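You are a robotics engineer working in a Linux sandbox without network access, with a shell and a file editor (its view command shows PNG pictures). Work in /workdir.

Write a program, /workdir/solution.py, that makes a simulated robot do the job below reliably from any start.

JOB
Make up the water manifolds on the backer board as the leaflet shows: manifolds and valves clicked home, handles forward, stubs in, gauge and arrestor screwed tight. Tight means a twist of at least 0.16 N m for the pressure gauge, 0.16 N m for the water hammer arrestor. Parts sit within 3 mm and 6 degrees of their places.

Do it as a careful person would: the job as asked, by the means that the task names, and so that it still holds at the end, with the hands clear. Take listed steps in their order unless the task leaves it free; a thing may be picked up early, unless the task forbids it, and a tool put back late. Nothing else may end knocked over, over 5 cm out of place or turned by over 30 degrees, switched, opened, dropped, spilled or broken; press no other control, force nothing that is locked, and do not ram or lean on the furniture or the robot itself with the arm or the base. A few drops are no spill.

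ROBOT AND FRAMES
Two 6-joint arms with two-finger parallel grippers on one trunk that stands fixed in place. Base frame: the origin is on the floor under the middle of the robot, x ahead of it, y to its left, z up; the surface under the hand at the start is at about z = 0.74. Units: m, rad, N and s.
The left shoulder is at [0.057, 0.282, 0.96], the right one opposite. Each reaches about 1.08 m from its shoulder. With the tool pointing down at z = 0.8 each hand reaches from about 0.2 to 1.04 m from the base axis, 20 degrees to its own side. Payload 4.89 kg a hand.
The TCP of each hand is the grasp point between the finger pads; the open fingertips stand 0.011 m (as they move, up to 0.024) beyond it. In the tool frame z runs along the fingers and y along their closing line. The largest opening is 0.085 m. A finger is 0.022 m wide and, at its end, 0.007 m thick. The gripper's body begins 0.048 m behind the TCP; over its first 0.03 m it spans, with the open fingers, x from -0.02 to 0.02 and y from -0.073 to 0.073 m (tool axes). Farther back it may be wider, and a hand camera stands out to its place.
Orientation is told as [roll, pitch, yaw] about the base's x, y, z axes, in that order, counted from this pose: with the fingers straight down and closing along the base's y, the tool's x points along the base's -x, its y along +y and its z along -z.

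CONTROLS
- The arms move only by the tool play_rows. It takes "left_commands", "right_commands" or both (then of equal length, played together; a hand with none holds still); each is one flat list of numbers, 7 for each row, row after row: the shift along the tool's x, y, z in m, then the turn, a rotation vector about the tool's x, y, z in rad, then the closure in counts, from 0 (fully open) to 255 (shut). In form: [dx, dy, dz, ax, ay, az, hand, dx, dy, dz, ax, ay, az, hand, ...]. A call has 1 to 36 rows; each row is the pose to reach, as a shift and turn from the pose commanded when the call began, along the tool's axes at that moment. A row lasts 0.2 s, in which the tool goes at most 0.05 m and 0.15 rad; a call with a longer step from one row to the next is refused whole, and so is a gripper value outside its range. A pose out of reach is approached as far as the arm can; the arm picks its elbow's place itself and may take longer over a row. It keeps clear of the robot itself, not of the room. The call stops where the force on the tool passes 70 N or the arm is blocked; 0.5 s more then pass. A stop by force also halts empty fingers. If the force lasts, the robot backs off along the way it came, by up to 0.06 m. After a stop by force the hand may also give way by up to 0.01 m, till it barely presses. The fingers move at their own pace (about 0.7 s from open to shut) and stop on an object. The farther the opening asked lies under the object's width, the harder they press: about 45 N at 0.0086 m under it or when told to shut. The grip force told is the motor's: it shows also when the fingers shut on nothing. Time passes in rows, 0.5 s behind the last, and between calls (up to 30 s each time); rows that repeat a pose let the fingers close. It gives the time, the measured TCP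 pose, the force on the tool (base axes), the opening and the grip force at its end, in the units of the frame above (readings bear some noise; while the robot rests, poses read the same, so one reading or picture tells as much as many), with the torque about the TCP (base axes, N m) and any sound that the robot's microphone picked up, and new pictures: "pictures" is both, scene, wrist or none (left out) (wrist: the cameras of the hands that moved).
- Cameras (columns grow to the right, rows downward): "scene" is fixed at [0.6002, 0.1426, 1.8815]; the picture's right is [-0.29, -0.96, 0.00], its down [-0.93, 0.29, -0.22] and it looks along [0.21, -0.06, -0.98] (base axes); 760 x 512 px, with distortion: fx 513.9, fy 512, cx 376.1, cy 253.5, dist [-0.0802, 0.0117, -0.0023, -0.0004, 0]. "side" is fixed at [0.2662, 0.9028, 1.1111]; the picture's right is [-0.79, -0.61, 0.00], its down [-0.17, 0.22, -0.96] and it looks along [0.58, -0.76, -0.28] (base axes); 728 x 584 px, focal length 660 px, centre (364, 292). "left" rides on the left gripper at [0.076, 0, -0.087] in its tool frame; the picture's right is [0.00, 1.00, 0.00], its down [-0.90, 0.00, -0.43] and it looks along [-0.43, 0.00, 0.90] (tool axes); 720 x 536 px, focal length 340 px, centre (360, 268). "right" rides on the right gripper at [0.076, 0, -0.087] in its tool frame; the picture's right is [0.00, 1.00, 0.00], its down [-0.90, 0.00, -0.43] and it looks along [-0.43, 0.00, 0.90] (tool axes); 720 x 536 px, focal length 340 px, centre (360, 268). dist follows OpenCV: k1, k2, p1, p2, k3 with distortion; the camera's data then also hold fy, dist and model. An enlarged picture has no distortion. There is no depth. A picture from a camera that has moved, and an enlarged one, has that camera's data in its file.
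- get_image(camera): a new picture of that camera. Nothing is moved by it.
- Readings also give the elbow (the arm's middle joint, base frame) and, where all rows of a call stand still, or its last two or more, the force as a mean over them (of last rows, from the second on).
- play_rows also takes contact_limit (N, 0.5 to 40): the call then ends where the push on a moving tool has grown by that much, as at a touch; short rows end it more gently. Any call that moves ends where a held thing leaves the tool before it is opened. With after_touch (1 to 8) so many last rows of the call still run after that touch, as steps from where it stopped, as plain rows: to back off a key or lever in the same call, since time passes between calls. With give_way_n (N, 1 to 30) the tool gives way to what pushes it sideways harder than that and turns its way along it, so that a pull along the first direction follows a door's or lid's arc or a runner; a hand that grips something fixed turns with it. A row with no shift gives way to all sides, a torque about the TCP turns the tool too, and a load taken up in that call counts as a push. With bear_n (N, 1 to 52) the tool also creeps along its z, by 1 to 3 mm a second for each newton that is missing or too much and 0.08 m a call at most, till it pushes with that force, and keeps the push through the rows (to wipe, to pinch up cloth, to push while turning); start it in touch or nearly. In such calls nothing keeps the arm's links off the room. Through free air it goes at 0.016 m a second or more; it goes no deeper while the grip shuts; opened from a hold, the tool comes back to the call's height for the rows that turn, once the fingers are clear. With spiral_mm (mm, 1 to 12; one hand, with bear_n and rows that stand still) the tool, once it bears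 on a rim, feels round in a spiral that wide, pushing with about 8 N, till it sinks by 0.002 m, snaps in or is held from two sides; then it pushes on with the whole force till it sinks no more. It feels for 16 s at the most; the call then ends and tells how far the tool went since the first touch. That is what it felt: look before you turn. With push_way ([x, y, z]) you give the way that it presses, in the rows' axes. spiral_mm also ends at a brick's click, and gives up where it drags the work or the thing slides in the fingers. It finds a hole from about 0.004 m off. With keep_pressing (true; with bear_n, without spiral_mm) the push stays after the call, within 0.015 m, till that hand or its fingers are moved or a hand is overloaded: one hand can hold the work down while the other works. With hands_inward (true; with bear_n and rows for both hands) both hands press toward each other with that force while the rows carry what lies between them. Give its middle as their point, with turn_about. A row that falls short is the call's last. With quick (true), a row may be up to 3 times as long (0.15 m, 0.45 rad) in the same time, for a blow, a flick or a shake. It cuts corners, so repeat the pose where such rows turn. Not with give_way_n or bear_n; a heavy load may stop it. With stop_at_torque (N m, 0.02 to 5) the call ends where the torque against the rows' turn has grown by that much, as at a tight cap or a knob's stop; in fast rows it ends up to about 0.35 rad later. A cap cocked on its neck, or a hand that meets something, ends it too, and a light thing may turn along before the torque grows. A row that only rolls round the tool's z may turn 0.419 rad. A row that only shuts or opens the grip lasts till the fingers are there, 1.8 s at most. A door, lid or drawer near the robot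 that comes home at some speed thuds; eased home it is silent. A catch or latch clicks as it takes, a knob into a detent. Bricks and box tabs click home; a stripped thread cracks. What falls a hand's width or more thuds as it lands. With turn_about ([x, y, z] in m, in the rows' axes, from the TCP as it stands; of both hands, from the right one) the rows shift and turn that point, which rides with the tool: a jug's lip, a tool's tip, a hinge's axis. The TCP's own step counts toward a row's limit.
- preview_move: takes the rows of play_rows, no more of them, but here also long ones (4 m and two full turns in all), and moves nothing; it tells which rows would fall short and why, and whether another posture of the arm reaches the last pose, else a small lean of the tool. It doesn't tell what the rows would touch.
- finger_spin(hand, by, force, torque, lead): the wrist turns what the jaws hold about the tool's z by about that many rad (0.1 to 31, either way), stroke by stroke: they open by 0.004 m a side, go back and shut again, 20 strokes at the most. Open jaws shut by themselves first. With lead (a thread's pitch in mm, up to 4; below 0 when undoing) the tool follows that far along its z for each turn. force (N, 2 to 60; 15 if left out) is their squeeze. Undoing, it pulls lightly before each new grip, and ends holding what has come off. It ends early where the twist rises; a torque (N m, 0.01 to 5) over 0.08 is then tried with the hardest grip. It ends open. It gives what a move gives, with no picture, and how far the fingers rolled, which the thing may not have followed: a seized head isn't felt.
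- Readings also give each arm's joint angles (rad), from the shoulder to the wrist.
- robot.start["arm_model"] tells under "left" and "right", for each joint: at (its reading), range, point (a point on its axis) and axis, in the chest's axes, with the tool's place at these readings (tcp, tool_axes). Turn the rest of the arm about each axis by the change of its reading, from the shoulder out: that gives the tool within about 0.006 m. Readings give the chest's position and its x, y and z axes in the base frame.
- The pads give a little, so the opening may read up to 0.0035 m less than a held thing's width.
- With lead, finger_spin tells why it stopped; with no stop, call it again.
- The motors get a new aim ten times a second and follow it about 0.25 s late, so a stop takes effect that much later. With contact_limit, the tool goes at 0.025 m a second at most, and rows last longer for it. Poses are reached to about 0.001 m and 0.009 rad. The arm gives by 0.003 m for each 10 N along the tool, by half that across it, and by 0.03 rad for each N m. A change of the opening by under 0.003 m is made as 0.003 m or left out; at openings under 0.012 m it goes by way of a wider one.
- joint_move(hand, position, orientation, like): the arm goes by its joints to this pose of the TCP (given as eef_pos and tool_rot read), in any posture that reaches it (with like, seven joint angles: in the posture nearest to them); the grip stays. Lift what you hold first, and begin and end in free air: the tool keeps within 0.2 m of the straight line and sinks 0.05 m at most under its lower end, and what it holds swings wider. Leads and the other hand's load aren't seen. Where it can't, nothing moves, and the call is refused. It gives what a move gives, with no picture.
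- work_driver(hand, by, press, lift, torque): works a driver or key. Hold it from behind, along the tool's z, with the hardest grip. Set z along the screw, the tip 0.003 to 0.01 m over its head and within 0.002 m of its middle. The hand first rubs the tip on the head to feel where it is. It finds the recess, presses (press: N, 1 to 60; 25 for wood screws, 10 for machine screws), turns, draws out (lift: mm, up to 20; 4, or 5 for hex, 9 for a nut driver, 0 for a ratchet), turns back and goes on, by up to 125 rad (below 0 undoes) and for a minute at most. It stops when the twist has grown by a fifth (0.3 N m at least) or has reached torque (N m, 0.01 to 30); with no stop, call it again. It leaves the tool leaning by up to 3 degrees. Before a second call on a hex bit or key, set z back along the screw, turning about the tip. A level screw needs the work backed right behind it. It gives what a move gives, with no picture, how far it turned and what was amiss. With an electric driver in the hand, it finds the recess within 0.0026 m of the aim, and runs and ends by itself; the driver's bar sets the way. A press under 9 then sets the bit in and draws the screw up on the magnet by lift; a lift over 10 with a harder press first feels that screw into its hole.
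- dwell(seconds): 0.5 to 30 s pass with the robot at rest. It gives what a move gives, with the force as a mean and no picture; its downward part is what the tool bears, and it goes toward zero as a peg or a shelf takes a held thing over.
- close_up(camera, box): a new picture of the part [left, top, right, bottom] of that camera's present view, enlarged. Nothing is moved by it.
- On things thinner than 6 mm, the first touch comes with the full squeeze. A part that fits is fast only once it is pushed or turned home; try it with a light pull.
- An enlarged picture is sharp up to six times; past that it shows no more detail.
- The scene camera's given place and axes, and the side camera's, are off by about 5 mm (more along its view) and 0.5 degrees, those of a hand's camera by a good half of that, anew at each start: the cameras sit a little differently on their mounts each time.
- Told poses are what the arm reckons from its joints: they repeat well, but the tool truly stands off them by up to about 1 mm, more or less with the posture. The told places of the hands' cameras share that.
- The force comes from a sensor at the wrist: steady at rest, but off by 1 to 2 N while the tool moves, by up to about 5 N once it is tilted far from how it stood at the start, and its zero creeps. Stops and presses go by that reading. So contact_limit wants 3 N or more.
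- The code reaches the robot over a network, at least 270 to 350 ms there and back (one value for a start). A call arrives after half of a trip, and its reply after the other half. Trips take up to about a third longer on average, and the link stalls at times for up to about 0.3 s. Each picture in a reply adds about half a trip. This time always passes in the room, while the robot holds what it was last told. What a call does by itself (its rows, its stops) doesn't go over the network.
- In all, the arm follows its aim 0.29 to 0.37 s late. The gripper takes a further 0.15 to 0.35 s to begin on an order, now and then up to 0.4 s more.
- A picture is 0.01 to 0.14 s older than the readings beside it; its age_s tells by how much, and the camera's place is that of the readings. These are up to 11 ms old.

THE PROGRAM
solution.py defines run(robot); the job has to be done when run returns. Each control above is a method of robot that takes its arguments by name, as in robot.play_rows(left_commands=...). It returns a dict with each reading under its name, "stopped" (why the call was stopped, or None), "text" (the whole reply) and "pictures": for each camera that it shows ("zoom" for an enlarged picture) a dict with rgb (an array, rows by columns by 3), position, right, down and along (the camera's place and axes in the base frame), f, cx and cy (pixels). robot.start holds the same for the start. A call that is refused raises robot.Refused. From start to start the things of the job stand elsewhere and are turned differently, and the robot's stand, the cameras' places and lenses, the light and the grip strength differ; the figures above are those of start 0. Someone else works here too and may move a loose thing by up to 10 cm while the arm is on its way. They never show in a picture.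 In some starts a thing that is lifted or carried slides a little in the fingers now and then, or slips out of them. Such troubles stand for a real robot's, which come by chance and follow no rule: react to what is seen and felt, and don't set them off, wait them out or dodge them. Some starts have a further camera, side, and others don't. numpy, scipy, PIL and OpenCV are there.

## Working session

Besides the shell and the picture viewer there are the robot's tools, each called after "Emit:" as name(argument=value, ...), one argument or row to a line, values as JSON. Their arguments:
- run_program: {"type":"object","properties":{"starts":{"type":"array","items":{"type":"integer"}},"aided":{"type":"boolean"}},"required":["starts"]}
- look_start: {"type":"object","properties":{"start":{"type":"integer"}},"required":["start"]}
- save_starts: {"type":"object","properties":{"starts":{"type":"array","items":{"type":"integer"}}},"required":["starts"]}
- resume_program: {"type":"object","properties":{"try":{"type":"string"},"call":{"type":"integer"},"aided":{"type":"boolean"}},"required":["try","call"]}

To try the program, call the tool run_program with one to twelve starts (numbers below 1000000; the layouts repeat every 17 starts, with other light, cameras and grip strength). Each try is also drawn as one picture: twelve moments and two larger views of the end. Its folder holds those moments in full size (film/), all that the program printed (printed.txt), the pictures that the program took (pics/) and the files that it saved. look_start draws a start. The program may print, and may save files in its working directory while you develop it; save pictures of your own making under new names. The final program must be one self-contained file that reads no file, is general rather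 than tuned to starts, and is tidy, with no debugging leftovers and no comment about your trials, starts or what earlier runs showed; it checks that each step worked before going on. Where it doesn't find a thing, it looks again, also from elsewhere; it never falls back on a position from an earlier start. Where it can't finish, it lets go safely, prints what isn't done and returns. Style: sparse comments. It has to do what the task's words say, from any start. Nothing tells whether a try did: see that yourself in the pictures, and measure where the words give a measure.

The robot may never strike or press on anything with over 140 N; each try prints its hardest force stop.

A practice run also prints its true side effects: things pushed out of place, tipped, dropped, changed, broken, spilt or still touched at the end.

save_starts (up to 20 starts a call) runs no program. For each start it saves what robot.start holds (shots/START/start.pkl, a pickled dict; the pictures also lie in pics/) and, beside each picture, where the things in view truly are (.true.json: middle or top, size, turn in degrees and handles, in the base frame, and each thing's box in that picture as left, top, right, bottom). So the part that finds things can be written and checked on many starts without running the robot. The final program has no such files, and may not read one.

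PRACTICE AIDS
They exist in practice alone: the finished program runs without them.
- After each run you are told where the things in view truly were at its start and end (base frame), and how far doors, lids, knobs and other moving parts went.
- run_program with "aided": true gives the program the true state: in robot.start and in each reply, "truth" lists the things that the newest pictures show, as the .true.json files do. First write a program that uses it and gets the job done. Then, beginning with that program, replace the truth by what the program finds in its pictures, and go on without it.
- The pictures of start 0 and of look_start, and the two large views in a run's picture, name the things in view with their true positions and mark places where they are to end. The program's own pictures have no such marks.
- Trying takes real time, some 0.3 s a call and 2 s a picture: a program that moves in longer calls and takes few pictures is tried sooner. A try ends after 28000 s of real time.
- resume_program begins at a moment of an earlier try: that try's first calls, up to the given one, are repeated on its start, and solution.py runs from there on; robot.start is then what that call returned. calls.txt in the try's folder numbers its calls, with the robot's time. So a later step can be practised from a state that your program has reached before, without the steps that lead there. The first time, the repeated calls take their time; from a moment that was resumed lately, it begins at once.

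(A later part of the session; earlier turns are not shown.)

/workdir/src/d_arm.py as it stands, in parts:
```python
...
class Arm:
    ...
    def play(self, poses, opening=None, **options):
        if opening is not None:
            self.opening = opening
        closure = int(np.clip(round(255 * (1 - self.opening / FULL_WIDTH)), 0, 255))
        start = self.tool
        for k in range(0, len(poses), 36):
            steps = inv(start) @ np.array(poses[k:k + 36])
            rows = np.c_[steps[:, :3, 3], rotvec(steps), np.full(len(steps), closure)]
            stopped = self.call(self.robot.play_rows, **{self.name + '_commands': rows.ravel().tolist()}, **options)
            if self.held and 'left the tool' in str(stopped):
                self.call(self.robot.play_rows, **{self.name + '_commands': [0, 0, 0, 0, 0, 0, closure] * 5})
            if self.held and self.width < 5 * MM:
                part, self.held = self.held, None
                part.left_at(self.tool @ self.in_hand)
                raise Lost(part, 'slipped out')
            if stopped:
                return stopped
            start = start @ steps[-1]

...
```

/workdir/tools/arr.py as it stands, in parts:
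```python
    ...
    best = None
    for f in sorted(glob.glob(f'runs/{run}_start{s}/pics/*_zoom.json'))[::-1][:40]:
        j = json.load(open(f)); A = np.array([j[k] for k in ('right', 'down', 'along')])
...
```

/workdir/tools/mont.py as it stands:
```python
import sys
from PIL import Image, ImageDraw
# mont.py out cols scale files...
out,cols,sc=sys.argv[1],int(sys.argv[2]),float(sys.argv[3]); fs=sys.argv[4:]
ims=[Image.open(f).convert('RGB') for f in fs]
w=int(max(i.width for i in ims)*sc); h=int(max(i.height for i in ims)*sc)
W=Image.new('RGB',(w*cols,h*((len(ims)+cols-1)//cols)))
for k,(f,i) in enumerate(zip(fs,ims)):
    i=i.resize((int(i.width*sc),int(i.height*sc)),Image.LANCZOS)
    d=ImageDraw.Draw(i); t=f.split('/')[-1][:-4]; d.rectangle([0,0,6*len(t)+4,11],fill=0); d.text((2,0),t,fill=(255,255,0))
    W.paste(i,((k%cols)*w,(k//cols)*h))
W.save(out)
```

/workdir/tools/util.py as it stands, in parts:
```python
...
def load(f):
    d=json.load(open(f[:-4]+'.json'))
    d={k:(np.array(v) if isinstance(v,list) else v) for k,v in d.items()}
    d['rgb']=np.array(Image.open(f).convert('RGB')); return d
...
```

View /workdir/tmp/m.png

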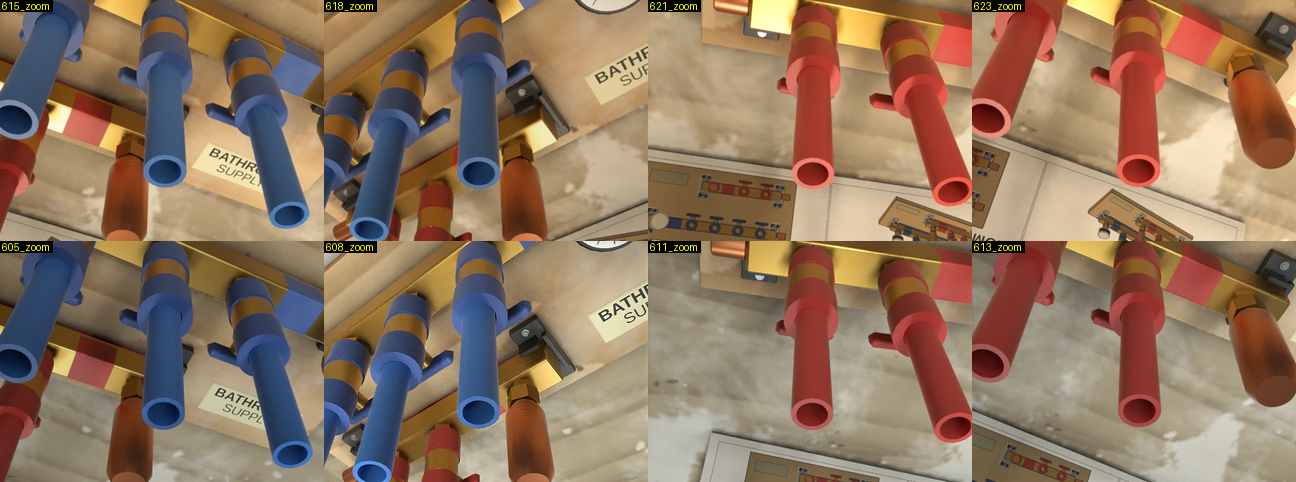

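Emit:
run_program(
  starts=[102,103,104,105,106,107,108,109],
)

```text
start 102: the program ran to its end; ended at 1787 s after 679 calls; force stops 0; side effects: none; picture: runs/031_start102/film.png
truly, at the start (base frame, m): backer board middle [0.825, 0.027, 0.76], turned 88.0 degrees; pipe stub middle [0.847, -0.237, 0.797], turned 173.0 degrees; pipe stub middle [0.894, -0.298, 0.797], turned 173.0 degrees; pipe stub middle [0.834, -0.347, 0.797], turned 173.0 degrees; pipe stub middle [0.901, -0.244, 0.797], turned 173.0 degrees; pipe stub middle [0.841, -0.292, 0.797], turned 173.0 degrees; pipe stub middle [0.888, -0.353, 0.797], turned 173.0 degrees; cold manifold middle [0.996, 0.008, 0.768], turned -79.0 degrees; cold shutoff valve middle [0.973, 0.379, 0.755], turned 68.0 degrees; cold shutoff valve middle [0.81, 0.3, 0.755], turned -135.0 degrees; cold shutoff valve middle [0.769, 0.545, 0.755], turned -28.0 degrees; cold shutoff valve middle [0.827, 0.443, 0.755], turned -70.0 degrees; pressure gauge middle [0.895, 0.549, 0.761], turned 74.0 degrees; hot manifold middle [0.669, -0.196, 0.753], turned -88.0 degrees; hot shutoff valve middle [1.014, 0.296, 0.755], turned -103.0 degrees; hot shutoff valve middle [0.714, 0.397, 0.755], turned 62.0 degrees
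truly, at the end (base frame, m): backer board middle [0.823, 0.026, 0.76], turned 88.0 degrees; pipe stub middle [0.771, -0.032, 0.889], turned 178.0 degrees; pipe stub middle [0.773, 0.023, 0.889], turned -151.0 degrees; pipe stub middle [0.769, -0.087, 0.889], turned -160.0 degrees; pipe stub middle [0.775, 0.078, 0.889], turned -167.0 degrees; pipe stub middle [0.869, -0.09, 0.889], turned -173.0 degrees; pipe stub middle [0.87, -0.036, 0.889], turned -177.0 degrees; cold manifold middle [0.773, 0.017, 0.794], turned 88.0 degrees; cold shutoff valve middle [0.779, -0.032, 0.833], turned 89.0 degrees; cold shutoff valve middle [0.78, 0.023, 0.833], turned 90.0 degrees; cold shutoff valve middle [0.777, -0.087, 0.833], turned 88.0 degrees; cold shutoff valve middle [0.782, 0.078, 0.833], turned 88.0 degrees; pressure gauge middle [0.777, 0.153, 0.822], turned 6.0 degrees; hot manifold middle [0.871, -0.041, 0.794], turned 88.0 degrees; hot shutoff valve middle [0.878, -0.036, 0.833], turned 89.0 degrees; hot shutoff valve middle [0.877, -0.091, 0.833], turned 88.0 degrees
Done.

start 103: the program ran to its end; ended at 1777 s after 728 calls; force stops 0; side effects: none; picture: runs/031_start103/film.png
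truly, at the start (base frame, m): backer board middle [0.73, 0.052, 0.76], turned -84.0 degrees; pipe stub middle [0.615, -0.225, 0.797], turned 171.0 degrees; pipe stub middle [0.661, -0.287, 0.797], turned 171.0 degrees; pipe stub middle [0.599, -0.334, 0.797], turned 171.0 degrees; pipe stub middle [0.669, -0.233, 0.797], turned 171.0 degrees; pipe stub middle [0.607, -0.279, 0.797], turned 171.0 degrees; pipe stub middle [0.652, -0.342, 0.797], turned 171.0 degrees; cold manifold middle [0.936, 0.047, 0.768], turned -83.0 degrees; cold shutoff valve middle [0.704, 0.329, 0.755], turned 117.0 degrees; cold shutoff valve middle [0.573, 0.324, 0.755], turned -168.0 degrees; cold shutoff valve middle [0.895, 0.282, 0.755], turned -158.0 degrees; cold shutoff valve middle [0.889, 0.553, 0.755], turned -124.0 degrees; pressure gauge middle [1.005, 0.391, 0.761], turned 37.0 degrees; hot manifold middle [0.92, -0.281, 0.753], turned 48.0 degrees; hot shutoff valve middle [0.819, 0.384, 0.755], turned -129.0 degrees; hot shutoff valve middle [0.809, 0.458, 0.755], turned -93.0 degrees
truly, at the end (base frame, m): backer board middle [0.729, 0.055, 0.76], turned -85.0 degrees; pipe stub middle [0.768, 0.174, 0.889], turned -165.0 degrees; pipe stub middle [0.778, 0.064, 0.889], turned -167.0 degrees; pipe stub middle [0.783, 0.009, 0.889], turned -172.0 degrees; pipe stub middle [0.773, 0.119, 0.889], turned -156.0 degrees; pipe stub middle [0.669, 0.165, 0.889], turned -150.0 degrees; pipe stub middle [0.674, 0.11, 0.889], turned 156.0 degrees; cold manifold middle [0.778, 0.07, 0.794], turned -85.0 degrees; cold shutoff valve middle [0.766, 0.118, 0.833], turned -85.0 degrees; cold shutoff valve middle [0.761, 0.173, 0.833], turned -85.0 degrees; cold shutoff valve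 middle [0.771, 0.063, 0.833], turned -85.0 degrees; cold shutoff valve middle [0.776, 0.009, 0.833], turned -85.0 degrees; pressure gauge middle [0.79, -0.065, 0.822], turned 158.0 degrees; hot manifold middle [0.673, 0.116, 0.794], turned -85.0 degrees; hot shutoff valve middle [0.662, 0.164, 0.833], turned -85.0 degrees; hot shutoff valve middle [0.667, 0.109, 0.833], turned -85.0 degrees
Done.

start 104: the program ran to its end; ended at 1447 s after 559 calls; force stops 0; side effects: none; picture: runs/031_start104/film.png
truly, at the start (base frame, m): backer board middle [0.657, 0.025, 0.76], turned -90.0 degrees; pipe stub middle [0.567, -0.239, 0.797], turned 158.0 degrees; pipe stub middle [0.596, -0.31, 0.797], turned 158.0 degrees; pipe stub middle [0.526, -0.34, 0.797], turned 158.0 degrees; pipe stub middle [0.617, -0.259, 0.797], turned 158.0 degrees; pipe stub middle [0.546, -0.289, 0.797], turned 158.0 degrees; pipe stub middle [0.575, -0.361, 0.797], turned 158.0 degrees; cold manifold middle [0.837, 0.046, 0.768], turned -77.0 degrees; cold shutoff valve middle [0.69, 0.366, 0.755], turned 5.0 degrees; cold shutoff valve middle [0.762, 0.459, 0.755], turned -40.0 degrees; cold shutoff valve middle [0.501, 0.25, 0.755], turned -133.0 degrees; cold shutoff valve middle [0.653, 0.45, 0.755], turned 67.0 degrees; pressure gauge middle [0.768, 0.292, 0.761], turned 29.0 degrees; hot manifold middle [0.743, -0.385, 0.753], turned 80.0 degrees; hot shutoff valve middle [0.581, 0.555, 0.755], turned -138.0 degrees; hot shutoff valve middle [0.555, 0.366, 0.755], turned -169.0 degrees
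truly, at the end (base frame, m): backer board middle [0.657, 0.028, 0.76], turned -91.0 degrees; pipe stub middle [0.708, 0.142, 0.889], turned -175.0 degrees; pipe stub middle [0.707, 0.087, 0.889], turned -174.0 degrees; pipe stub middle [0.706, -0.022, 0.889], turned 178.0 degrees; pipe stub middle [0.707, 0.033, 0.889], turned -177.0 degrees; pipe stub middle [0.607, 0.088, 0.889], turned -174.0 degrees; pipe stub middle [0.608, 0.144, 0.889], turned -160.0 degrees; cold manifold middle [0.707, 0.039, 0.794], turned -91.0 degrees; cold shutoff valve middle [0.7, 0.088, 0.833], turned -90.0 degrees; cold shutoff valve middle [0.701, 0.143, 0.833], turned -90.0 degrees; cold shutoff valve middle [0.7, 0.033, 0.833], turned -90.0 degrees; cold shutoff valve middle [0.699, -0.022, 0.833], turned -90.0 degrees; pressure gauge middle [0.706, -0.097, 0.822], turned 6.0 degrees; hot manifold middle [0.607, 0.095, 0.794], turned -91.0 degrees; hot shutoff valve middle [0.6, 0.089, 0.833], turned -90.0 degrees; hot shutoff valve middle [0.601, 0.144, 0.833], turned -91.0 degrees
Done.

start 105: the program ran to its end; ended at 1854 s after 748 calls; force stops 0; side effects: none; picture: runs/031_start105/film.png
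truly, at the start (base frame, m): backer board middle [0.762, -0.016, 0.76], turned -94.0 degrees; pipe stub middle [0.818, -0.295, 0.797], turned -173.0 degrees; pipe stub middle [0.878, -0.344, 0.797], turned -173.0 degrees; pipe stub middle [0.83, -0.404, 0.797], turned -173.0 degrees; pipe stub middle [0.871, -0.289, 0.797], turned -173.0 degrees; pipe stub middle [0.824, -0.35, 0.797], turned -173.0 degrees; pipe stub middle [0.884, -0.398, 0.797], turned -173.0 degrees; cold manifold middle [0.954, -0.035, 0.768], turned -74.0 degrees; cold shutoff valve middle [0.646, 0.417, 0.755], turned -151.0 degrees; cold shutoff valve middle [0.78, 0.282, 0.755], turned -61.0 degrees; cold shutoff valve middle [0.62, 0.305, 0.755], turned -63.0 degrees; cold shutoff valve middle [0.915, 0.34, 0.755], turned 138.0 degrees; pressure gauge middle [0.754, 0.389, 0.761], turned -91.0 degrees; hot manifold middle [1.001, -0.382, 0.753], turned 69.0 degrees; hot shutoff valve middle [0.815, 0.502, 0.755], turned 158.0 degrees; hot shutoff valve middle [0.938, 0.21, 0.755], turned -27.0 degrees
truly, at the end (base frame, m): backer board middle [0.762, -0.016, 0.76], turned -95.0 degrees; pipe stub middle [0.817, 0.039, 0.889], turned -141.0 degrees; pipe stub middle [0.821, 0.094, 0.889], turned -140.0 degrees; pipe stub middle [0.812, -0.016, 0.889], turned -141.0 degrees; pipe stub middle [0.807, -0.07, 0.889], turned -156.0 degrees; pipe stub middle [0.717, 0.048, 0.889], turned -137.0 degrees; pipe stub middle [0.721, 0.103, 0.889], turned -137.0 degrees; cold manifold middle [0.812, -0.009, 0.794], turned -95.0 degrees; cold shutoff valve middle [0.8, -0.07, 0.833], turned -94.0 degrees; cold shutoff valve middle [0.805, -0.015, 0.833], turned -95.0 degrees; cold shutoff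 valve middle [0.814, 0.095, 0.833], turned -95.0 degrees; cold shutoff valve middle [0.809, 0.04, 0.833], turned -95.0 degrees; pressure gauge middle [0.801, -0.145, 0.822], turned -145.0 degrees; hot manifold middle [0.717, 0.054, 0.794], turned -95.0 degrees; hot shutoff valve middle [0.714, 0.103, 0.833], turned -95.0 degrees; hot shutoff valve middle [0.71, 0.048, 0.833], turned -95.0 degrees
Done.

start 106: the program ran to its end; ended at 1592 s after 620 calls; force stops 0; side effects: none; picture: runs/031_start106/film.png
truly, at the start (base frame, m): backer board middle [0.745, -0.05, 0.76], turned -90.0 degrees; pipe stub middle [0.654, -0.334, 0.797], turned 172.0 degrees; pipe stub middle [0.7, -0.396, 0.797], turned 172.0 degrees; pipe stub middle [0.639, -0.443, 0.797], turned 172.0 degrees; pipe stub middle [0.708, -0.342, 0.797], turned 172.0 degrees; pipe stub middle [0.646, -0.388, 0.797], turned 172.0 degrees; pipe stub middle [0.692, -0.45, 0.797], turned 172.0 degrees; cold manifold middle [0.914, -0.079, 0.768], turned 97.0 degrees; cold shutoff valve middle [0.979, 0.253, 0.755], turned 177.0 degrees; cold shutoff valve middle [0.602, 0.297, 0.755], turned -58.0 degrees; cold shutoff valve middle [0.708, 0.339, 0.755], turned -63.0 degrees; cold shutoff valve middle [0.758, 0.43, 0.755], turned 135.0 degrees; pressure gauge middle [0.712, 0.186, 0.761], turned -60.0 degrees; hot manifold middle [0.884, -0.357, 0.753], turned 155.0 degrees; hot shutoff valve middle [0.618, 0.204, 0.755], turned 140.0 degrees; hot shutoff valve middle [0.904, 0.149, 0.755], turned 169.0 degrees
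truly, at the end (base frame, m): backer board middle [0.744, -0.049, 0.76], turned -90.0 degrees; pipe stub middle [0.794, -0.099, 0.889], turned -165.0 degrees; pipe stub middle [0.795, 0.011, 0.889], turned -161.0 degrees; pipe stub middle [0.794, -0.044, 0.889], turned -166.0 degrees; pipe stub middle [0.795, 0.065, 0.889], turned -155.0 degrees; pipe stub middle [0.695, 0.011, 0.889], turned -144.0 degrees; pipe stub middle [0.695, 0.066, 0.889], turned -145.0 degrees; cold manifold middle [0.795, -0.038, 0.794], turned -90.0 degrees; cold shutoff valve middle [0.787, -0.099, 0.833], turned -90.0 degrees; cold shutoff valve middle [0.788, 0.066, 0.833], turned -91.0 degrees; cold shutoff valve middle [0.788, 0.011, 0.833], turned -90.0 degrees; cold shutoff valve middle [0.787, -0.044, 0.833], turned -90.0 degrees; pressure gauge middle [0.794, -0.174, 0.822], turned -91.0 degrees; hot manifold middle [0.695, 0.017, 0.794], turned -90.0 degrees; hot shutoff valve middle [0.688, 0.067, 0.833], turned -90.0 degrees; hot shutoff valve middle [0.688, 0.012, 0.833], turned -90.0 degrees
Done.

start 107: the program ran to its end; ended at 1514 s after 575 calls; force stops 0; side effects: none; picture: runs/031_start107/film.png
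truly, at the start (base frame, m): backer board middle [0.696, 0.043, 0.76], turned -90.0 degrees; pipe stub middle [0.574, -0.227, 0.797], turned 165.0 degrees; pipe stub middle [0.612, -0.294, 0.797], turned 165.0 degrees; pipe stub middle [0.546, -0.333, 0.797], turned 165.0 degrees; pipe stub middle [0.626, -0.241, 0.797], turned 165.0 degrees; pipe stub middle [0.56, -0.28, 0.797], turned 165.0 degrees; pipe stub middle [0.598, -0.347, 0.797], turned 165.0 degrees; cold manifold middle [0.831, 0.079, 0.768], turned 87.0 degrees; cold shutoff valve middle [0.682, 0.487, 0.755], turned -15.0 degrees; cold shutoff valve middle [0.646, 0.365, 0.755], turned 136.0 degrees; cold shutoff valve middle [0.547, 0.134, 0.755], turned 102.0 degrees; cold shutoff valve middle [0.544, 0.265, 0.755], turned 155.0 degrees; pressure gauge middle [0.914, 0.089, 0.761], turned -175.0 degrees; hot manifold middle [0.999, -0.341, 0.753], turned 41.0 degrees; hot shutoff valve middle [0.782, 0.325, 0.755], turned -40.0 degrees; hot shutoff valve middle [0.916, 0.222, 0.755], turned 176.0 degrees
truly, at the end (base frame, m): backer board middle [0.695, 0.045, 0.76], turned -90.0 degrees; pipe stub middle [0.745, 0.104, 0.889], turned -178.0 degrees; pipe stub middle [0.745, 0.05, 0.889], turned -160.0 degrees; pipe stub middle [0.745, -0.006, 0.889], turned -163.0 degrees; pipe stub middle [0.746, 0.16, 0.889], turned -175.0 degrees; pipe stub middle [0.646, 0.106, 0.89], turned -165.0 degrees; pipe stub middle [0.646, 0.16, 0.889], turned -155.0 degrees; cold manifold middle [0.746, 0.055, 0.794], turned -90.0 degrees; cold shutoff valve middle [0.739, 0.104, 0.833], turned -90.0 degrees; cold shutoff valve middle [0.738, -0.006, 0.833], turned -90.0 degrees; cold shutoff valve middle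 [0.738, 0.049, 0.833], turned -90.0 degrees; cold shutoff valve middle [0.739, 0.159, 0.833], turned -91.0 degrees; pressure gauge middle [0.744, -0.081, 0.822], turned 152.0 degrees; hot manifold middle [0.646, 0.111, 0.794], turned -90.0 degrees; hot shutoff valve middle [0.639, 0.105, 0.834], turned -91.0 degrees; hot shutoff valve middle [0.639, 0.16, 0.833], turned -91.0 degrees
Done.

start 108: the program ran to its end; ended at 1755 s after 686 calls; force stops 0; side effects: none; picture: runs/031_start108/film.png
truly, at the start (base frame, m): backer board middle [0.725, -0.061, 0.76], turned -87.0 degrees; pipe stub middle [0.652, -0.344, 0.797], turned -156.0 degrees; pipe stub middle [0.723, -0.372, 0.797], turned -156.0 degrees; pipe stub middle [0.696, -0.444, 0.797], turned -156.0 degrees; pipe stub middle [0.701, -0.322, 0.797], turned -156.0 degrees; pipe stub middle [0.674, -0.394, 0.797], turned -156.0 degrees; pipe stub middle [0.746, -0.422, 0.797], turned -156.0 degrees; cold manifold middle [0.896, -0.015, 0.768], turned 77.0 degrees; cold shutoff valve middle [0.526, -0.025, 0.755], turned 169.0 degrees; cold shutoff valve middle [0.553, 0.094, 0.755], turned 80.0 degrees; cold shutoff valve middle [0.855, 0.198, 0.755], turned 68.0 degrees; cold shutoff valve middle [0.683, 0.334, 0.755], turned 24.0 degrees; pressure gauge middle [0.754, 0.194, 0.761], turned -144.0 degrees; hot manifold middle [0.92, -0.386, 0.753], turned 21.0 degrees; hot shutoff valve middle [0.865, 0.427, 0.755], turned -80.0 degrees; hot shutoff valve middle [0.572, 0.293, 0.755], turned 13.0 degrees
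truly, at the end (base frame, m): backer board middle [0.726, -0.06, 0.76], turned -87.0 degrees; pipe stub middle [0.773, 0.003, 0.889], turned -134.0 degrees; pipe stub middle [0.776, -0.053, 0.889], turned -138.0 degrees; pipe stub middle [0.77, 0.058, 0.889], turned -109.0 degrees; pipe stub middle [0.778, -0.107, 0.889], turned -113.0 degrees; pipe stub middle [0.674, -0.002, 0.889], turned -124.0 degrees; pipe stub middle [0.67, 0.052, 0.889], turned -112.0 degrees; cold manifold middle [0.776, -0.046, 0.794], turned -87.0 degrees; cold shutoff valve middle [0.769, -0.053, 0.833], turned -87.0 degrees; cold shutoff valve middle [0.772, -0.107, 0.833], turned -87.0 degrees; cold shutoff valve middle [0.766, 0.002, 0.833], turned -87.0 degrees; cold shutoff valve middle [0.763, 0.057, 0.833], turned -87.0 degrees; pressure gauge middle [0.783, -0.182, 0.822], turned 101.0 degrees; hot manifold middle [0.673, 0.004, 0.794], turned -87.0 degrees; hot shutoff valve middle [0.666, -0.003, 0.833], turned -87.0 degrees; hot shutoff valve middle [0.663, 0.052, 0.833], turned -87.0 degrees
Done.

start 109: the program ran to its end; ended at 1615 s after 625 calls; force stops 0; side effects: none; picture: runs/031_start109/film.png
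truly, at the start (base frame, m): backer board middle [0.65, -0.053, 0.76], turned -89.0 degrees; pipe stub middle [0.619, -0.356, 0.797], turned 179.0 degrees; pipe stub middle [0.672, -0.412, 0.797], turned 179.0 degrees; pipe stub middle [0.618, -0.466, 0.797], turned 179.0 degrees; pipe stub middle [0.673, -0.357, 0.797], turned 179.0 degrees; pipe stub middle [0.618, -0.411, 0.797], turned 179.0 degrees; pipe stub middle [0.672, -0.467, 0.797], turned 179.0 degrees; cold manifold middle [0.816, 0.011, 0.768], turned 91.0 degrees; cold shutoff valve middle [0.485, 0.029, 0.755], turned -107.0 degrees; cold shutoff valve middle [0.513, 0.332, 0.755], turned 143.0 degrees; cold shutoff valve middle [0.679, 0.223, 0.755], turned 149.0 degrees; cold shutoff valve middle [0.843, 0.372, 0.755], turned -143.0 degrees; pressure gauge middle [0.798, 0.271, 0.761], turned 9.0 degrees; hot manifold middle [0.76, -0.44, 0.753], turned -94.0 degrees; hot shutoff valve middle [0.694, 0.37, 0.755], turned -88.0 degrees; hot shutoff valve middle [0.894, 0.173, 0.755], turned -97.0 degrees
truly, at the end (base frame, m): backer board middle [0.65, -0.053, 0.76], turned -89.0 degrees; pipe stub middle [0.698, 0.009, 0.889], turned -143.0 degrees; pipe stub middle [0.701, -0.102, 0.889], turned -148.0 degrees; pipe stub middle [0.697, 0.063, 0.889], turned -129.0 degrees; pipe stub middle [0.7, -0.046, 0.889], turned -155.0 degrees; pipe stub middle [0.598, 0.006, 0.889], turned -139.0 degrees; pipe stub middle [0.598, 0.061, 0.889], turned -132.0 degrees; cold manifold middle [0.7, -0.04, 0.794], turned -89.0 degrees; cold shutoff valve middle [0.694, -0.102, 0.833], turned -89.0 degrees; cold shutoff valve middle [0.69, 0.063, 0.833], turned -89.0 degrees; cold shutoff valve middle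 [0.691, 0.008, 0.833], turned -89.0 degrees; cold shutoff valve middle [0.693, -0.046, 0.833], turned -89.0 degrees; pressure gauge middle [0.703, -0.176, 0.822], turned -49.0 degrees; hot manifold middle [0.598, 0.012, 0.794], turned -89.0 degrees; hot shutoff valve middle [0.59, 0.061, 0.833], turned -88.0 degrees; hot shutoff valve middle [0.591, 0.006, 0.833], turned -89.0 degrees
Done.
```

```bash
cd /workdir
sed -i 's/\[::-1\]\[:40\]/[::-1][:16]/' tools/arr.py
OMP_NUM_THREADS=1 python tools/arr.py 031 102:0.823,0.026,88 103:0.729,0.055,-85 104:0.657,0.028,-91 105:0.762,-0.016,-95 106:0.744,-0.049,-90 107:0.695,0.045,-90 108:0.726,-0.06,-87 109:0.65,-0.053,-89
for s in 102 103 104 105 106 107 108 109; do echo "$s spins $(grep -c finger_spin runs/031_start$s/calls.txt); surveys at: $(awk '{ if ($4=="close_up") {n++} else { if (n>=9) {printf "%s(#%s) ", t, c}; n=0 }; t=$2; c=$1 }' runs/031_start$s/calls.txt)"; done
python tools/mont.py tmp/m.png 4 0.45 $(ls runs/031_start107/pics/*zoom.png | tail -14 | head -4) $(ls runs/031_start107/pics/*zoom.png | tail -4)
```

```text
102 spins 4; surveys at: 11.4(#11) 801.9(#263) 1049.9(#363) 
103 spins 4; surveys at: 9.8(#11) 504.4(#189) 552.3(#207) 1283.1(#491) 1577.4(#630) 
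104 spins 4; surveys at: 10.9(#11) 
105 spins 4; surveys at: 10.6(#11) 255.2(#113) 338.0(#153) 950.4(#340) 1160.4(#438) 1294.5(#497) 1553.0(#613) 
106 spins 4; surveys at: 11.2(#11) 273.4(#121) 
107 spins 4; surveys at: 11.3(#11) 
108 spins 6; surveys at: 11.4(#11) 443.2(#170) 882.4(#294) 
109 spins 4; surveys at: 11.3(#11) 
```

View /workdir/tmp/arr_031.png

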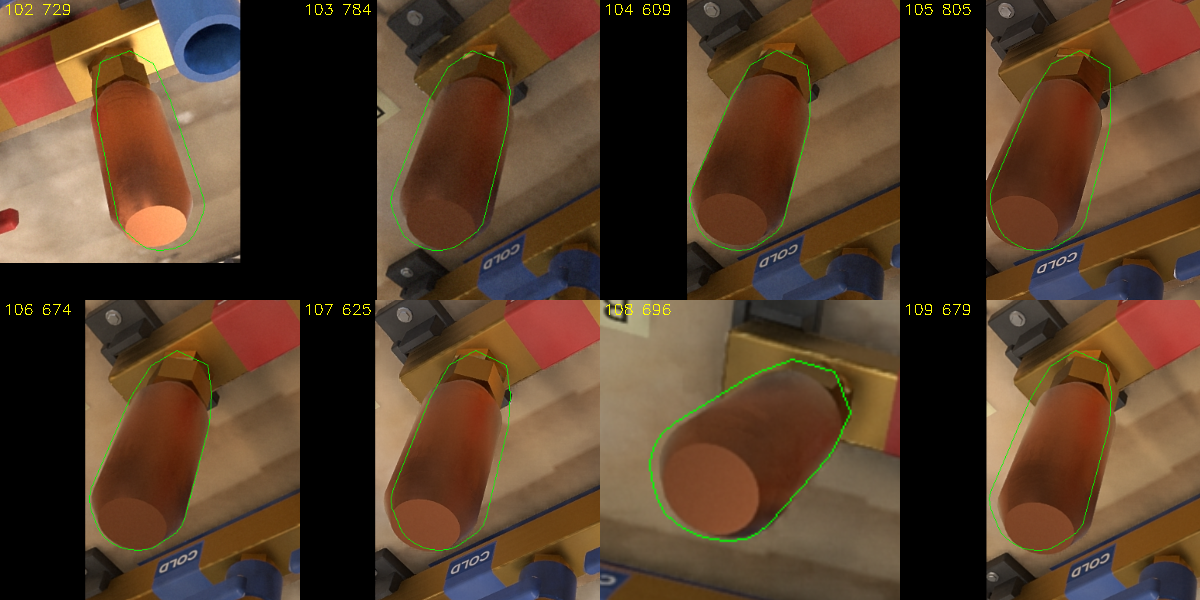

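View /workdir/tmp/m.png

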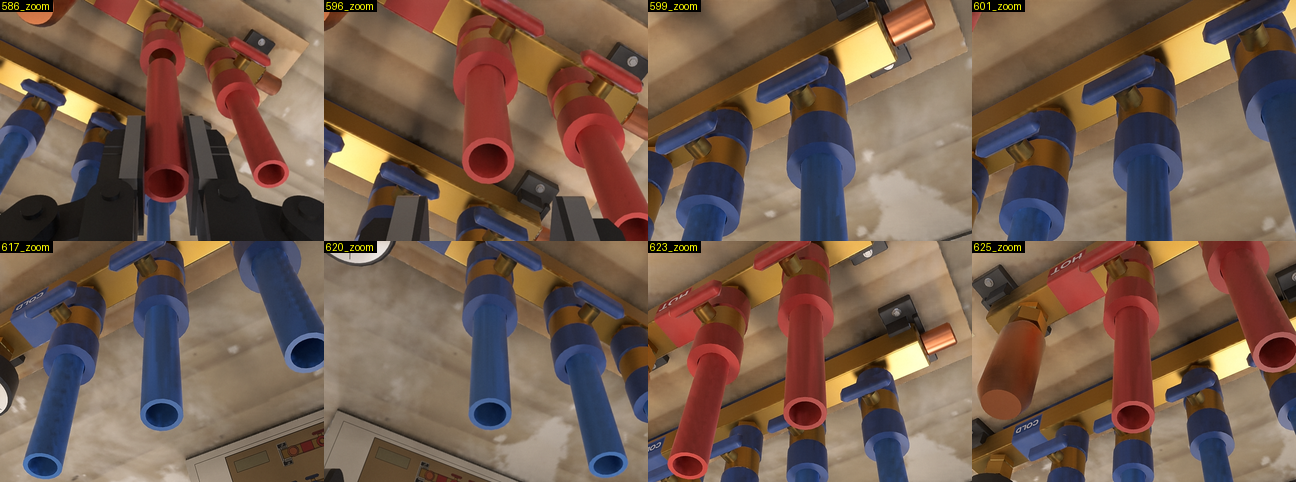

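```bash
cd /workdir && show(){ echo "== $1 #$2"; awk -v a=$(($2-12)) -v b=$2 '$1>=a && $1<=b {printf "%s:%s:%s ", $1,$2,$4} END {print ""}' runs/$1/calls.txt | sed 's/play_rows/P/g; s/close_up/C/g; s/finger_spin/SPIN/g'; }
show 030_start94 $(awk '$2=="785.1"{print $1}' runs/030_start94/calls.txt)
show 031_start102 263; show 031_start102 363
for n in 189 207 491 630; do show 031_start103 $n; done
for n in 113 153 340 438 497 613; do show 031_start105 $n; done
show 031_start106 121; show 031_start108 170; show 031_start108 294
grep finger_spin runs/031_start108/calls.txt; cat runs/031_start108/pics/004_zoom.json | head -c 600; ls runs/031_start108/pics | grep png | tr '\n' ' ' | cut -c1-1200
```

```text
== 030_start94 #255
243:771.1:P 244:773.8:P 245:775.9:P 246:780.3:P 247:780.6:C 248:781.2:C 249:781.8:C 250:782.3:C 251:782.9:C 252:783.5:C 253:784.0:C 254:784.6:C 255:785.1:C 
== 031_start102 #263
251:788.5:P 252:790.1:P 253:792.2:P 254:796.7:P 255:797.2:C 256:797.7:C 257:798.3:C 258:798.9:C 259:799.5:C 260:800.1:C 261:800.7:C 262:801.3:C 263:801.9:C 
== 031_start102 #363
351:1035.2:P 352:1037.9:P 353:1040.0:P 354:1045.0:P 355:1045.4:C 356:1045.9:C 357:1046.5:C 358:1047.0:C 359:1047.6:C 360:1048.2:C 361:1048.8:C 362:1049.3:C 363:1049.9:C 
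== 031_start103 #189
177:490.2:P 178:493.2:P 179:495.1:P 180:500.5:P 181:500.8:C 182:501.2:C 183:501.7:C 184:502.1:C 185:502.6:C 186:503.0:C 187:503.5:C 188:503.9:C 189:504.4:C 
== 031_start103 #207
195:538.8:P 196:540.9:P 197:542.9:P 198:548.4:P 199:548.7:C 200:549.1:C 201:549.6:C 202:550.1:C 203:550.5:C 204:550.9:C 205:551.4:C 206:551.8:C 207:552.3:C 
== 031_start103 #491
479:1271.0:P 480:1272.9:P 481:1274.8:P 482:1279.3:P 483:1279.6:C 484:1280.0:C 485:1280.5:C 486:1280.9:C 487:1281.3:C 488:1281.8:C 489:1282.2:C 490:1282.7:C 491:1283.1:C 
== 031_start103 #630
618:1562.0:P 619:1566.6:P 620:1568.5:P 621:1573.6:P 622:1573.8:C 623:1574.3:C 624:1574.7:C 625:1575.2:C 626:1575.6:C 627:1576.1:C 628:1576.5:C 629:1576.9:C 630:1577.4:C 
== 031_start105 #113
101:242.8:P 102:243.2:C 103:244.2:C 104:250.8:P 105:251.2:C 106:251.7:C 107:252.2:C 108:252.7:C 109:253.2:C 110:253.7:C 111:254.2:C 112:254.7:C 113:255.2:C 
== 031_start105 #153
141:324.1:P 142:326.1:P 143:328.2:P 144:333.8:P 145:334.1:C 146:334.6:C 147:335.1:C 148:335.6:C 149:336.1:C 150:336.6:C 151:337.1:C 152:337.5:C 153:338.0:C 
== 031_start105 #340
328:937.4:P 329:939.6:P 330:941.8:P 331:946.1:P 332:946.4:C 333:946.9:C 334:947.4:C 335:947.9:C 336:948.4:C 337:948.9:C 338:949.3:C 339:949.9:C 340:950.4:C 
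== 031_start105 #438
426:1147.2:P 427:1149.0:P 428:1151.1:P 429:1155.8:P 430:1156.2:C 431:1156.7:C 432:1157.2:C 433:1157.7:C 434:1158.2:C 435:1158.8:C 436:1159.3:C 437:1159.9:C 438:1160.4:C 
== 031_start105 #497
485:1280.2:P 486:1283.8:P 487:1285.9:P 488:1290.3:P 489:1290.6:C 490:1291.1:C 491:1291.6:C 492:1292.1:C 493:1292.6:C 494:1293.1:C 495:1293.6:C 496:1294.1:C 497:1294.5:C 
== 031_start105 #613
601:1542.1:P 602:1544.4:P 603:1544.7:C 604:1548.6:P 605:1549.0:C 606:1549.5:C 607:1549.9:C 608:1550.4:C 609:1551.0:C 610:1551.5:C 611:1552.0:C 612:1552.5:C 613:1553.0:C 
== 031_start106 #121
109:260.9:P 110:262.2:P 111:264.4:P 112:268.9:P 113:269.2:C 114:269.7:C 115:270.2:C 116:270.7:C 117:271.2:C 118:271.8:C 119:272.3:C 120:272.8:C 121:273.4:C 
== 031_start108 #170
158:432.3:P 159:434.5:P 160:434.8:C 161:438.5:P 162:438.9:C 163:439.4:C 164:440.0:C 165:440.5:C 166:441.0:C 167:441.6:C 168:442.1:C 169:442.7:C 170:443.2:C 
== 031_start108 #294
282:871.3:P 283:873.5:P 284:873.8:C 285:877.7:P 286:878.1:C 287:878.6:C 288:879.1:C 289:879.7:C 290:880.2:C 291:880.8:C 292:881.3:C 293:881.8:C 294:882.4:C 
149 361.8 s finger_spin
150 411.0 s finger_spin
224 616.9 s finger_spin
225 643.6 s finger_spin
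263 791.5 s finger_spin
264 819.3 s finger_spin
{"position": [0.2803, 0.0566, 1.8232], "right": [-0.403, -0.9152, 0.0], "down": [-0.8579, 0.3778, -0.3483], "along": [0.3188, -0.1404, -0.9374], "f": 491.0, "cx": 375.2, "cy": 251.0, "age_s": 0.046}000_left.png 000_right.png 000_scene.png 000_side.png 004_zoom.png 005_zoom.png 006_zoom.png 007_zoom.png 008_zoom.png 009_zoom.png 010_zoom.png 011_zoom.png 012_zoom.png 015_zoom.png 017_zoom.png 020_zoom.png 022_zoom.png 025_zoom.png 029_zoom.png 032_zoom.png 034_zoom.png 037_zoom.png 039_zoom.png 042_zoom.png 053_zoom.png 054_zoom.png 056_zoom.png 074_zoom.png 077_zoom.png 086_zoom.png 093_zoom.png 095_zoom.png 104_zoom.png 111_zoom.png 113_zoom.png 121_zoom.png 123_zoom.png 125_zoom.png 140_zoom.png 144_zoom.png 152_zoom.png 158_zoom.png 161_zoom.png 169_zoom.png 170_zoom.png 172_zoom.png 193_zoom.png 195_zoom.png 196_zoom.png 197_zoom.png 198_zoom.png 199_zoom.png 200_zoom.png 201_zoom.png 202_zoom.png 203_zoom.png 205_zoom.png 226_zoom.png 229_zoom.png 242_zoom.png 244_zoom.png 251_zoom.png 252_zoom.png 255_zoom.png 267_zoom.png 271_zoom.png 278_zoom.png 285_zoom.png 287_zoom.png 294_zoom.png 295_zoom.png 297_zoom.png 309_zoom.png 313_zoom.png 320_zoom.png 326_zoom.png 328_zoom.png 329_zoom.png 330_zoom.png 331_zoom.png 332_zoom.png 333_zoom.png 334_zoom.png 335_zoom.png 336_zoom.png 339_zoom.png 346_zoom.png 347_zoom.png 349_zoom.png 359_zoom.png 362_zoom.png 369_zoom.png 37
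```

```bash
cd /workdir && P=runs/031_start108/pics; python tools/mont.py tmp/m.png 4 0.42 $P/169_zoom.png $P/170_zoom.png $P/172_zoom.png $P/193_zoom.png $P/205_zoom.png $P/226_zoom.png $P/229_zoom.png $P/242_zoom.png $P/252_zoom.png $P/255_zoom.png $P/267_zoom.png $P/271_zoom.png $P/297_zoom.png $P/309_zoom.png $P/320_zoom.png $P/326_zoom.png; awk '$1>=136 && $1<=162 {printf "%s:%s:%s ", $1,$2,$4} END {print ""}' runs/031_start108/calls.txt | sed 's/play_rows/P/g; s/close_up/C/g; s/finger_spin/SPIN/g'
```

```text
136:317.5:P 137:320.5:P 138:325.5:P 139:325.8:C 140:326.7:C 141:328.9:P 142:329.2:C 143:331.2:P 144:334.1:P 145:337.1:P 146:338.4:P 147:344.6:P 148:345.9:P 149:361.8:SPIN 150:411.0:SPIN 151:412.7:P 152:413.8:P 153:416.8:P 154:419.1:P 155:424.8:P 156:429.6:P 157:431.2:P 158:432.3:P 159:434.5:P 160:434.8:C 161:438.5:P 162:438.9:C 
```

View /workdir/tmp/m.png

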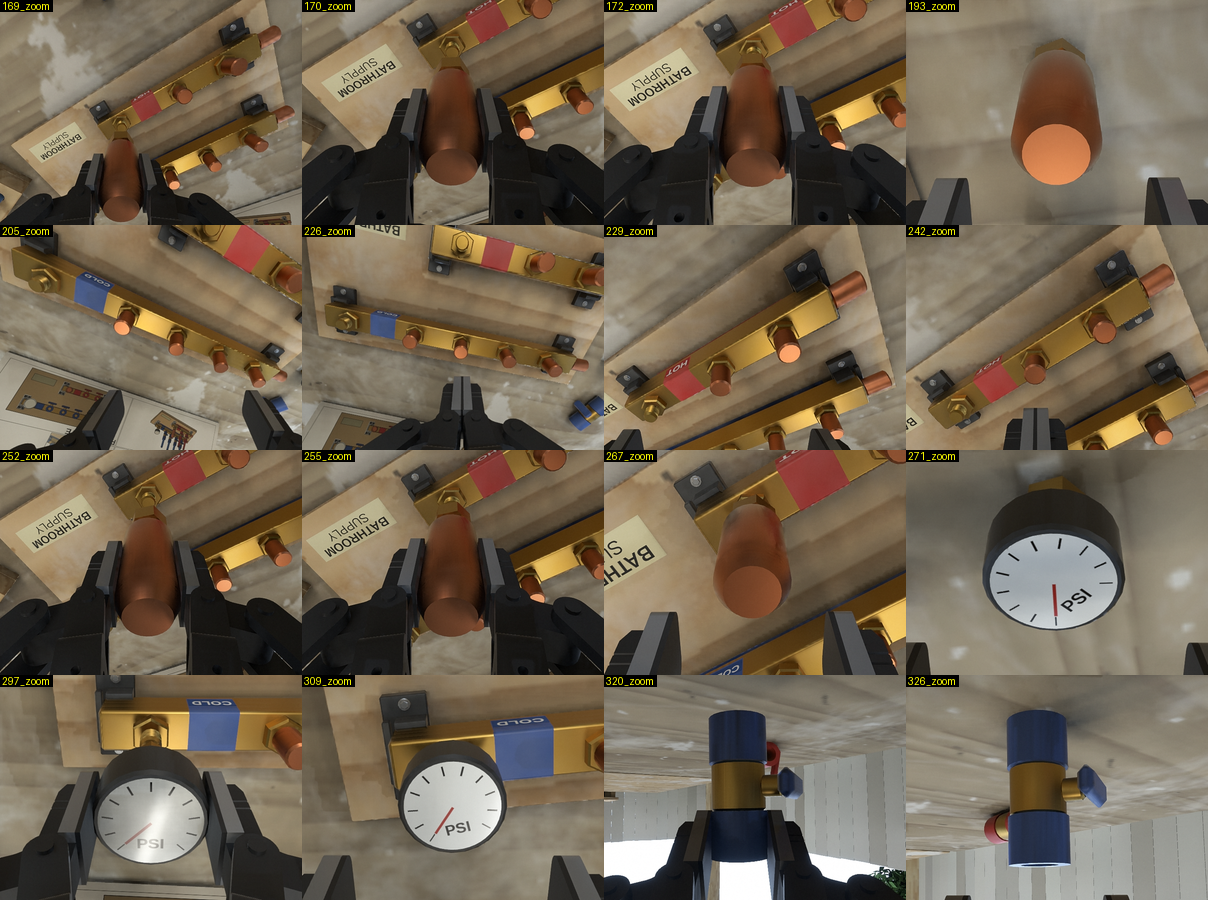

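```bash
cd /workdir && cat > tools/setb.py <<'EOF'
import sys, glob, json, numpy as np
from PIL import Image, ImageDraw
tiles = []
for d in sys.argv[2:]:
    fs = sorted(glob.glob(f'runs/{d}/pics/*_zoom.json'))
    scene = [json.load(open(f))['position'][2] > 1.6 for f in fs]
    for k in range(1, len(fs)):
        if scene[k] and not scene[k - 1]:
            for f in (fs[k - 2], fs[k - 1], fs[k + 9]):
                im = Image.open(f[:-4] + 'png').convert('RGB').resize((216, 161), Image.LANCZOS)
                dr = ImageDraw.Draw(im); t = d[9:] + ' ' + f.split('/')[-1][:3] + (' after' if f == fs[k + 9] else '')
                dr.rectangle([0, 0, 6 * len(t) + 4, 11], fill=0); dr.text((2, 0), t, fill=(255, 255, 0))
                tiles.append(np.array(im))
while len(tiles) % 6: tiles.append(np.zeros_like(tiles[0]))
Image.fromarray(np.vstack([np.hstack(tiles[k:k + 6]) for k in range(0, len(tiles), 6)])).save(sys.argv[1])
EOF
python tools/setb.py tmp/m.png 030_start94 031_start102 031_start103 031_start105 031_start106 031_start108
```

```text
(no output)
```

View /workdir/tmp/m.png

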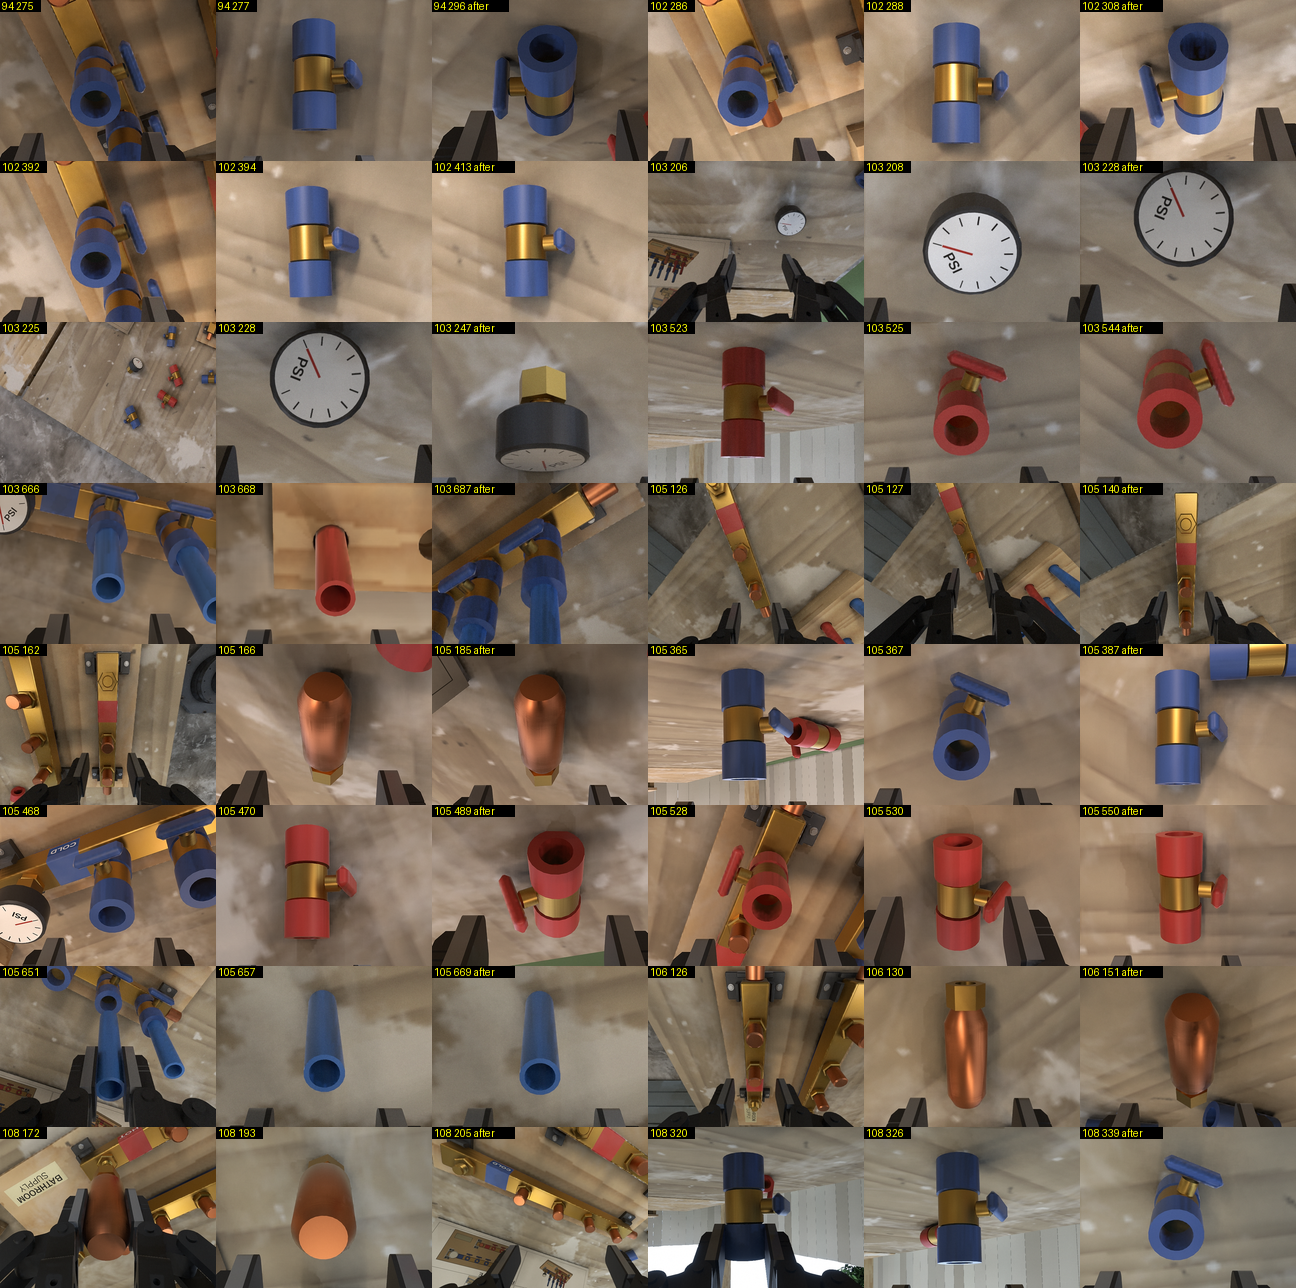

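```bash
cd /workdir && cmp solution.py runs/031_start109/solution.py && cmp solution.py runs/030_start94/solution.py && echo identical; grep -n -E "open\(|pickle|truth|np\.load|imread|imwrite" solution.py; grep -n "print(" solution.py
```

```text
identical
2187:                print(f'While clearing the hands: {setback}.')
2197:        print('Not done: ' + ', '.join(undone) if undone else 'Done.')
```

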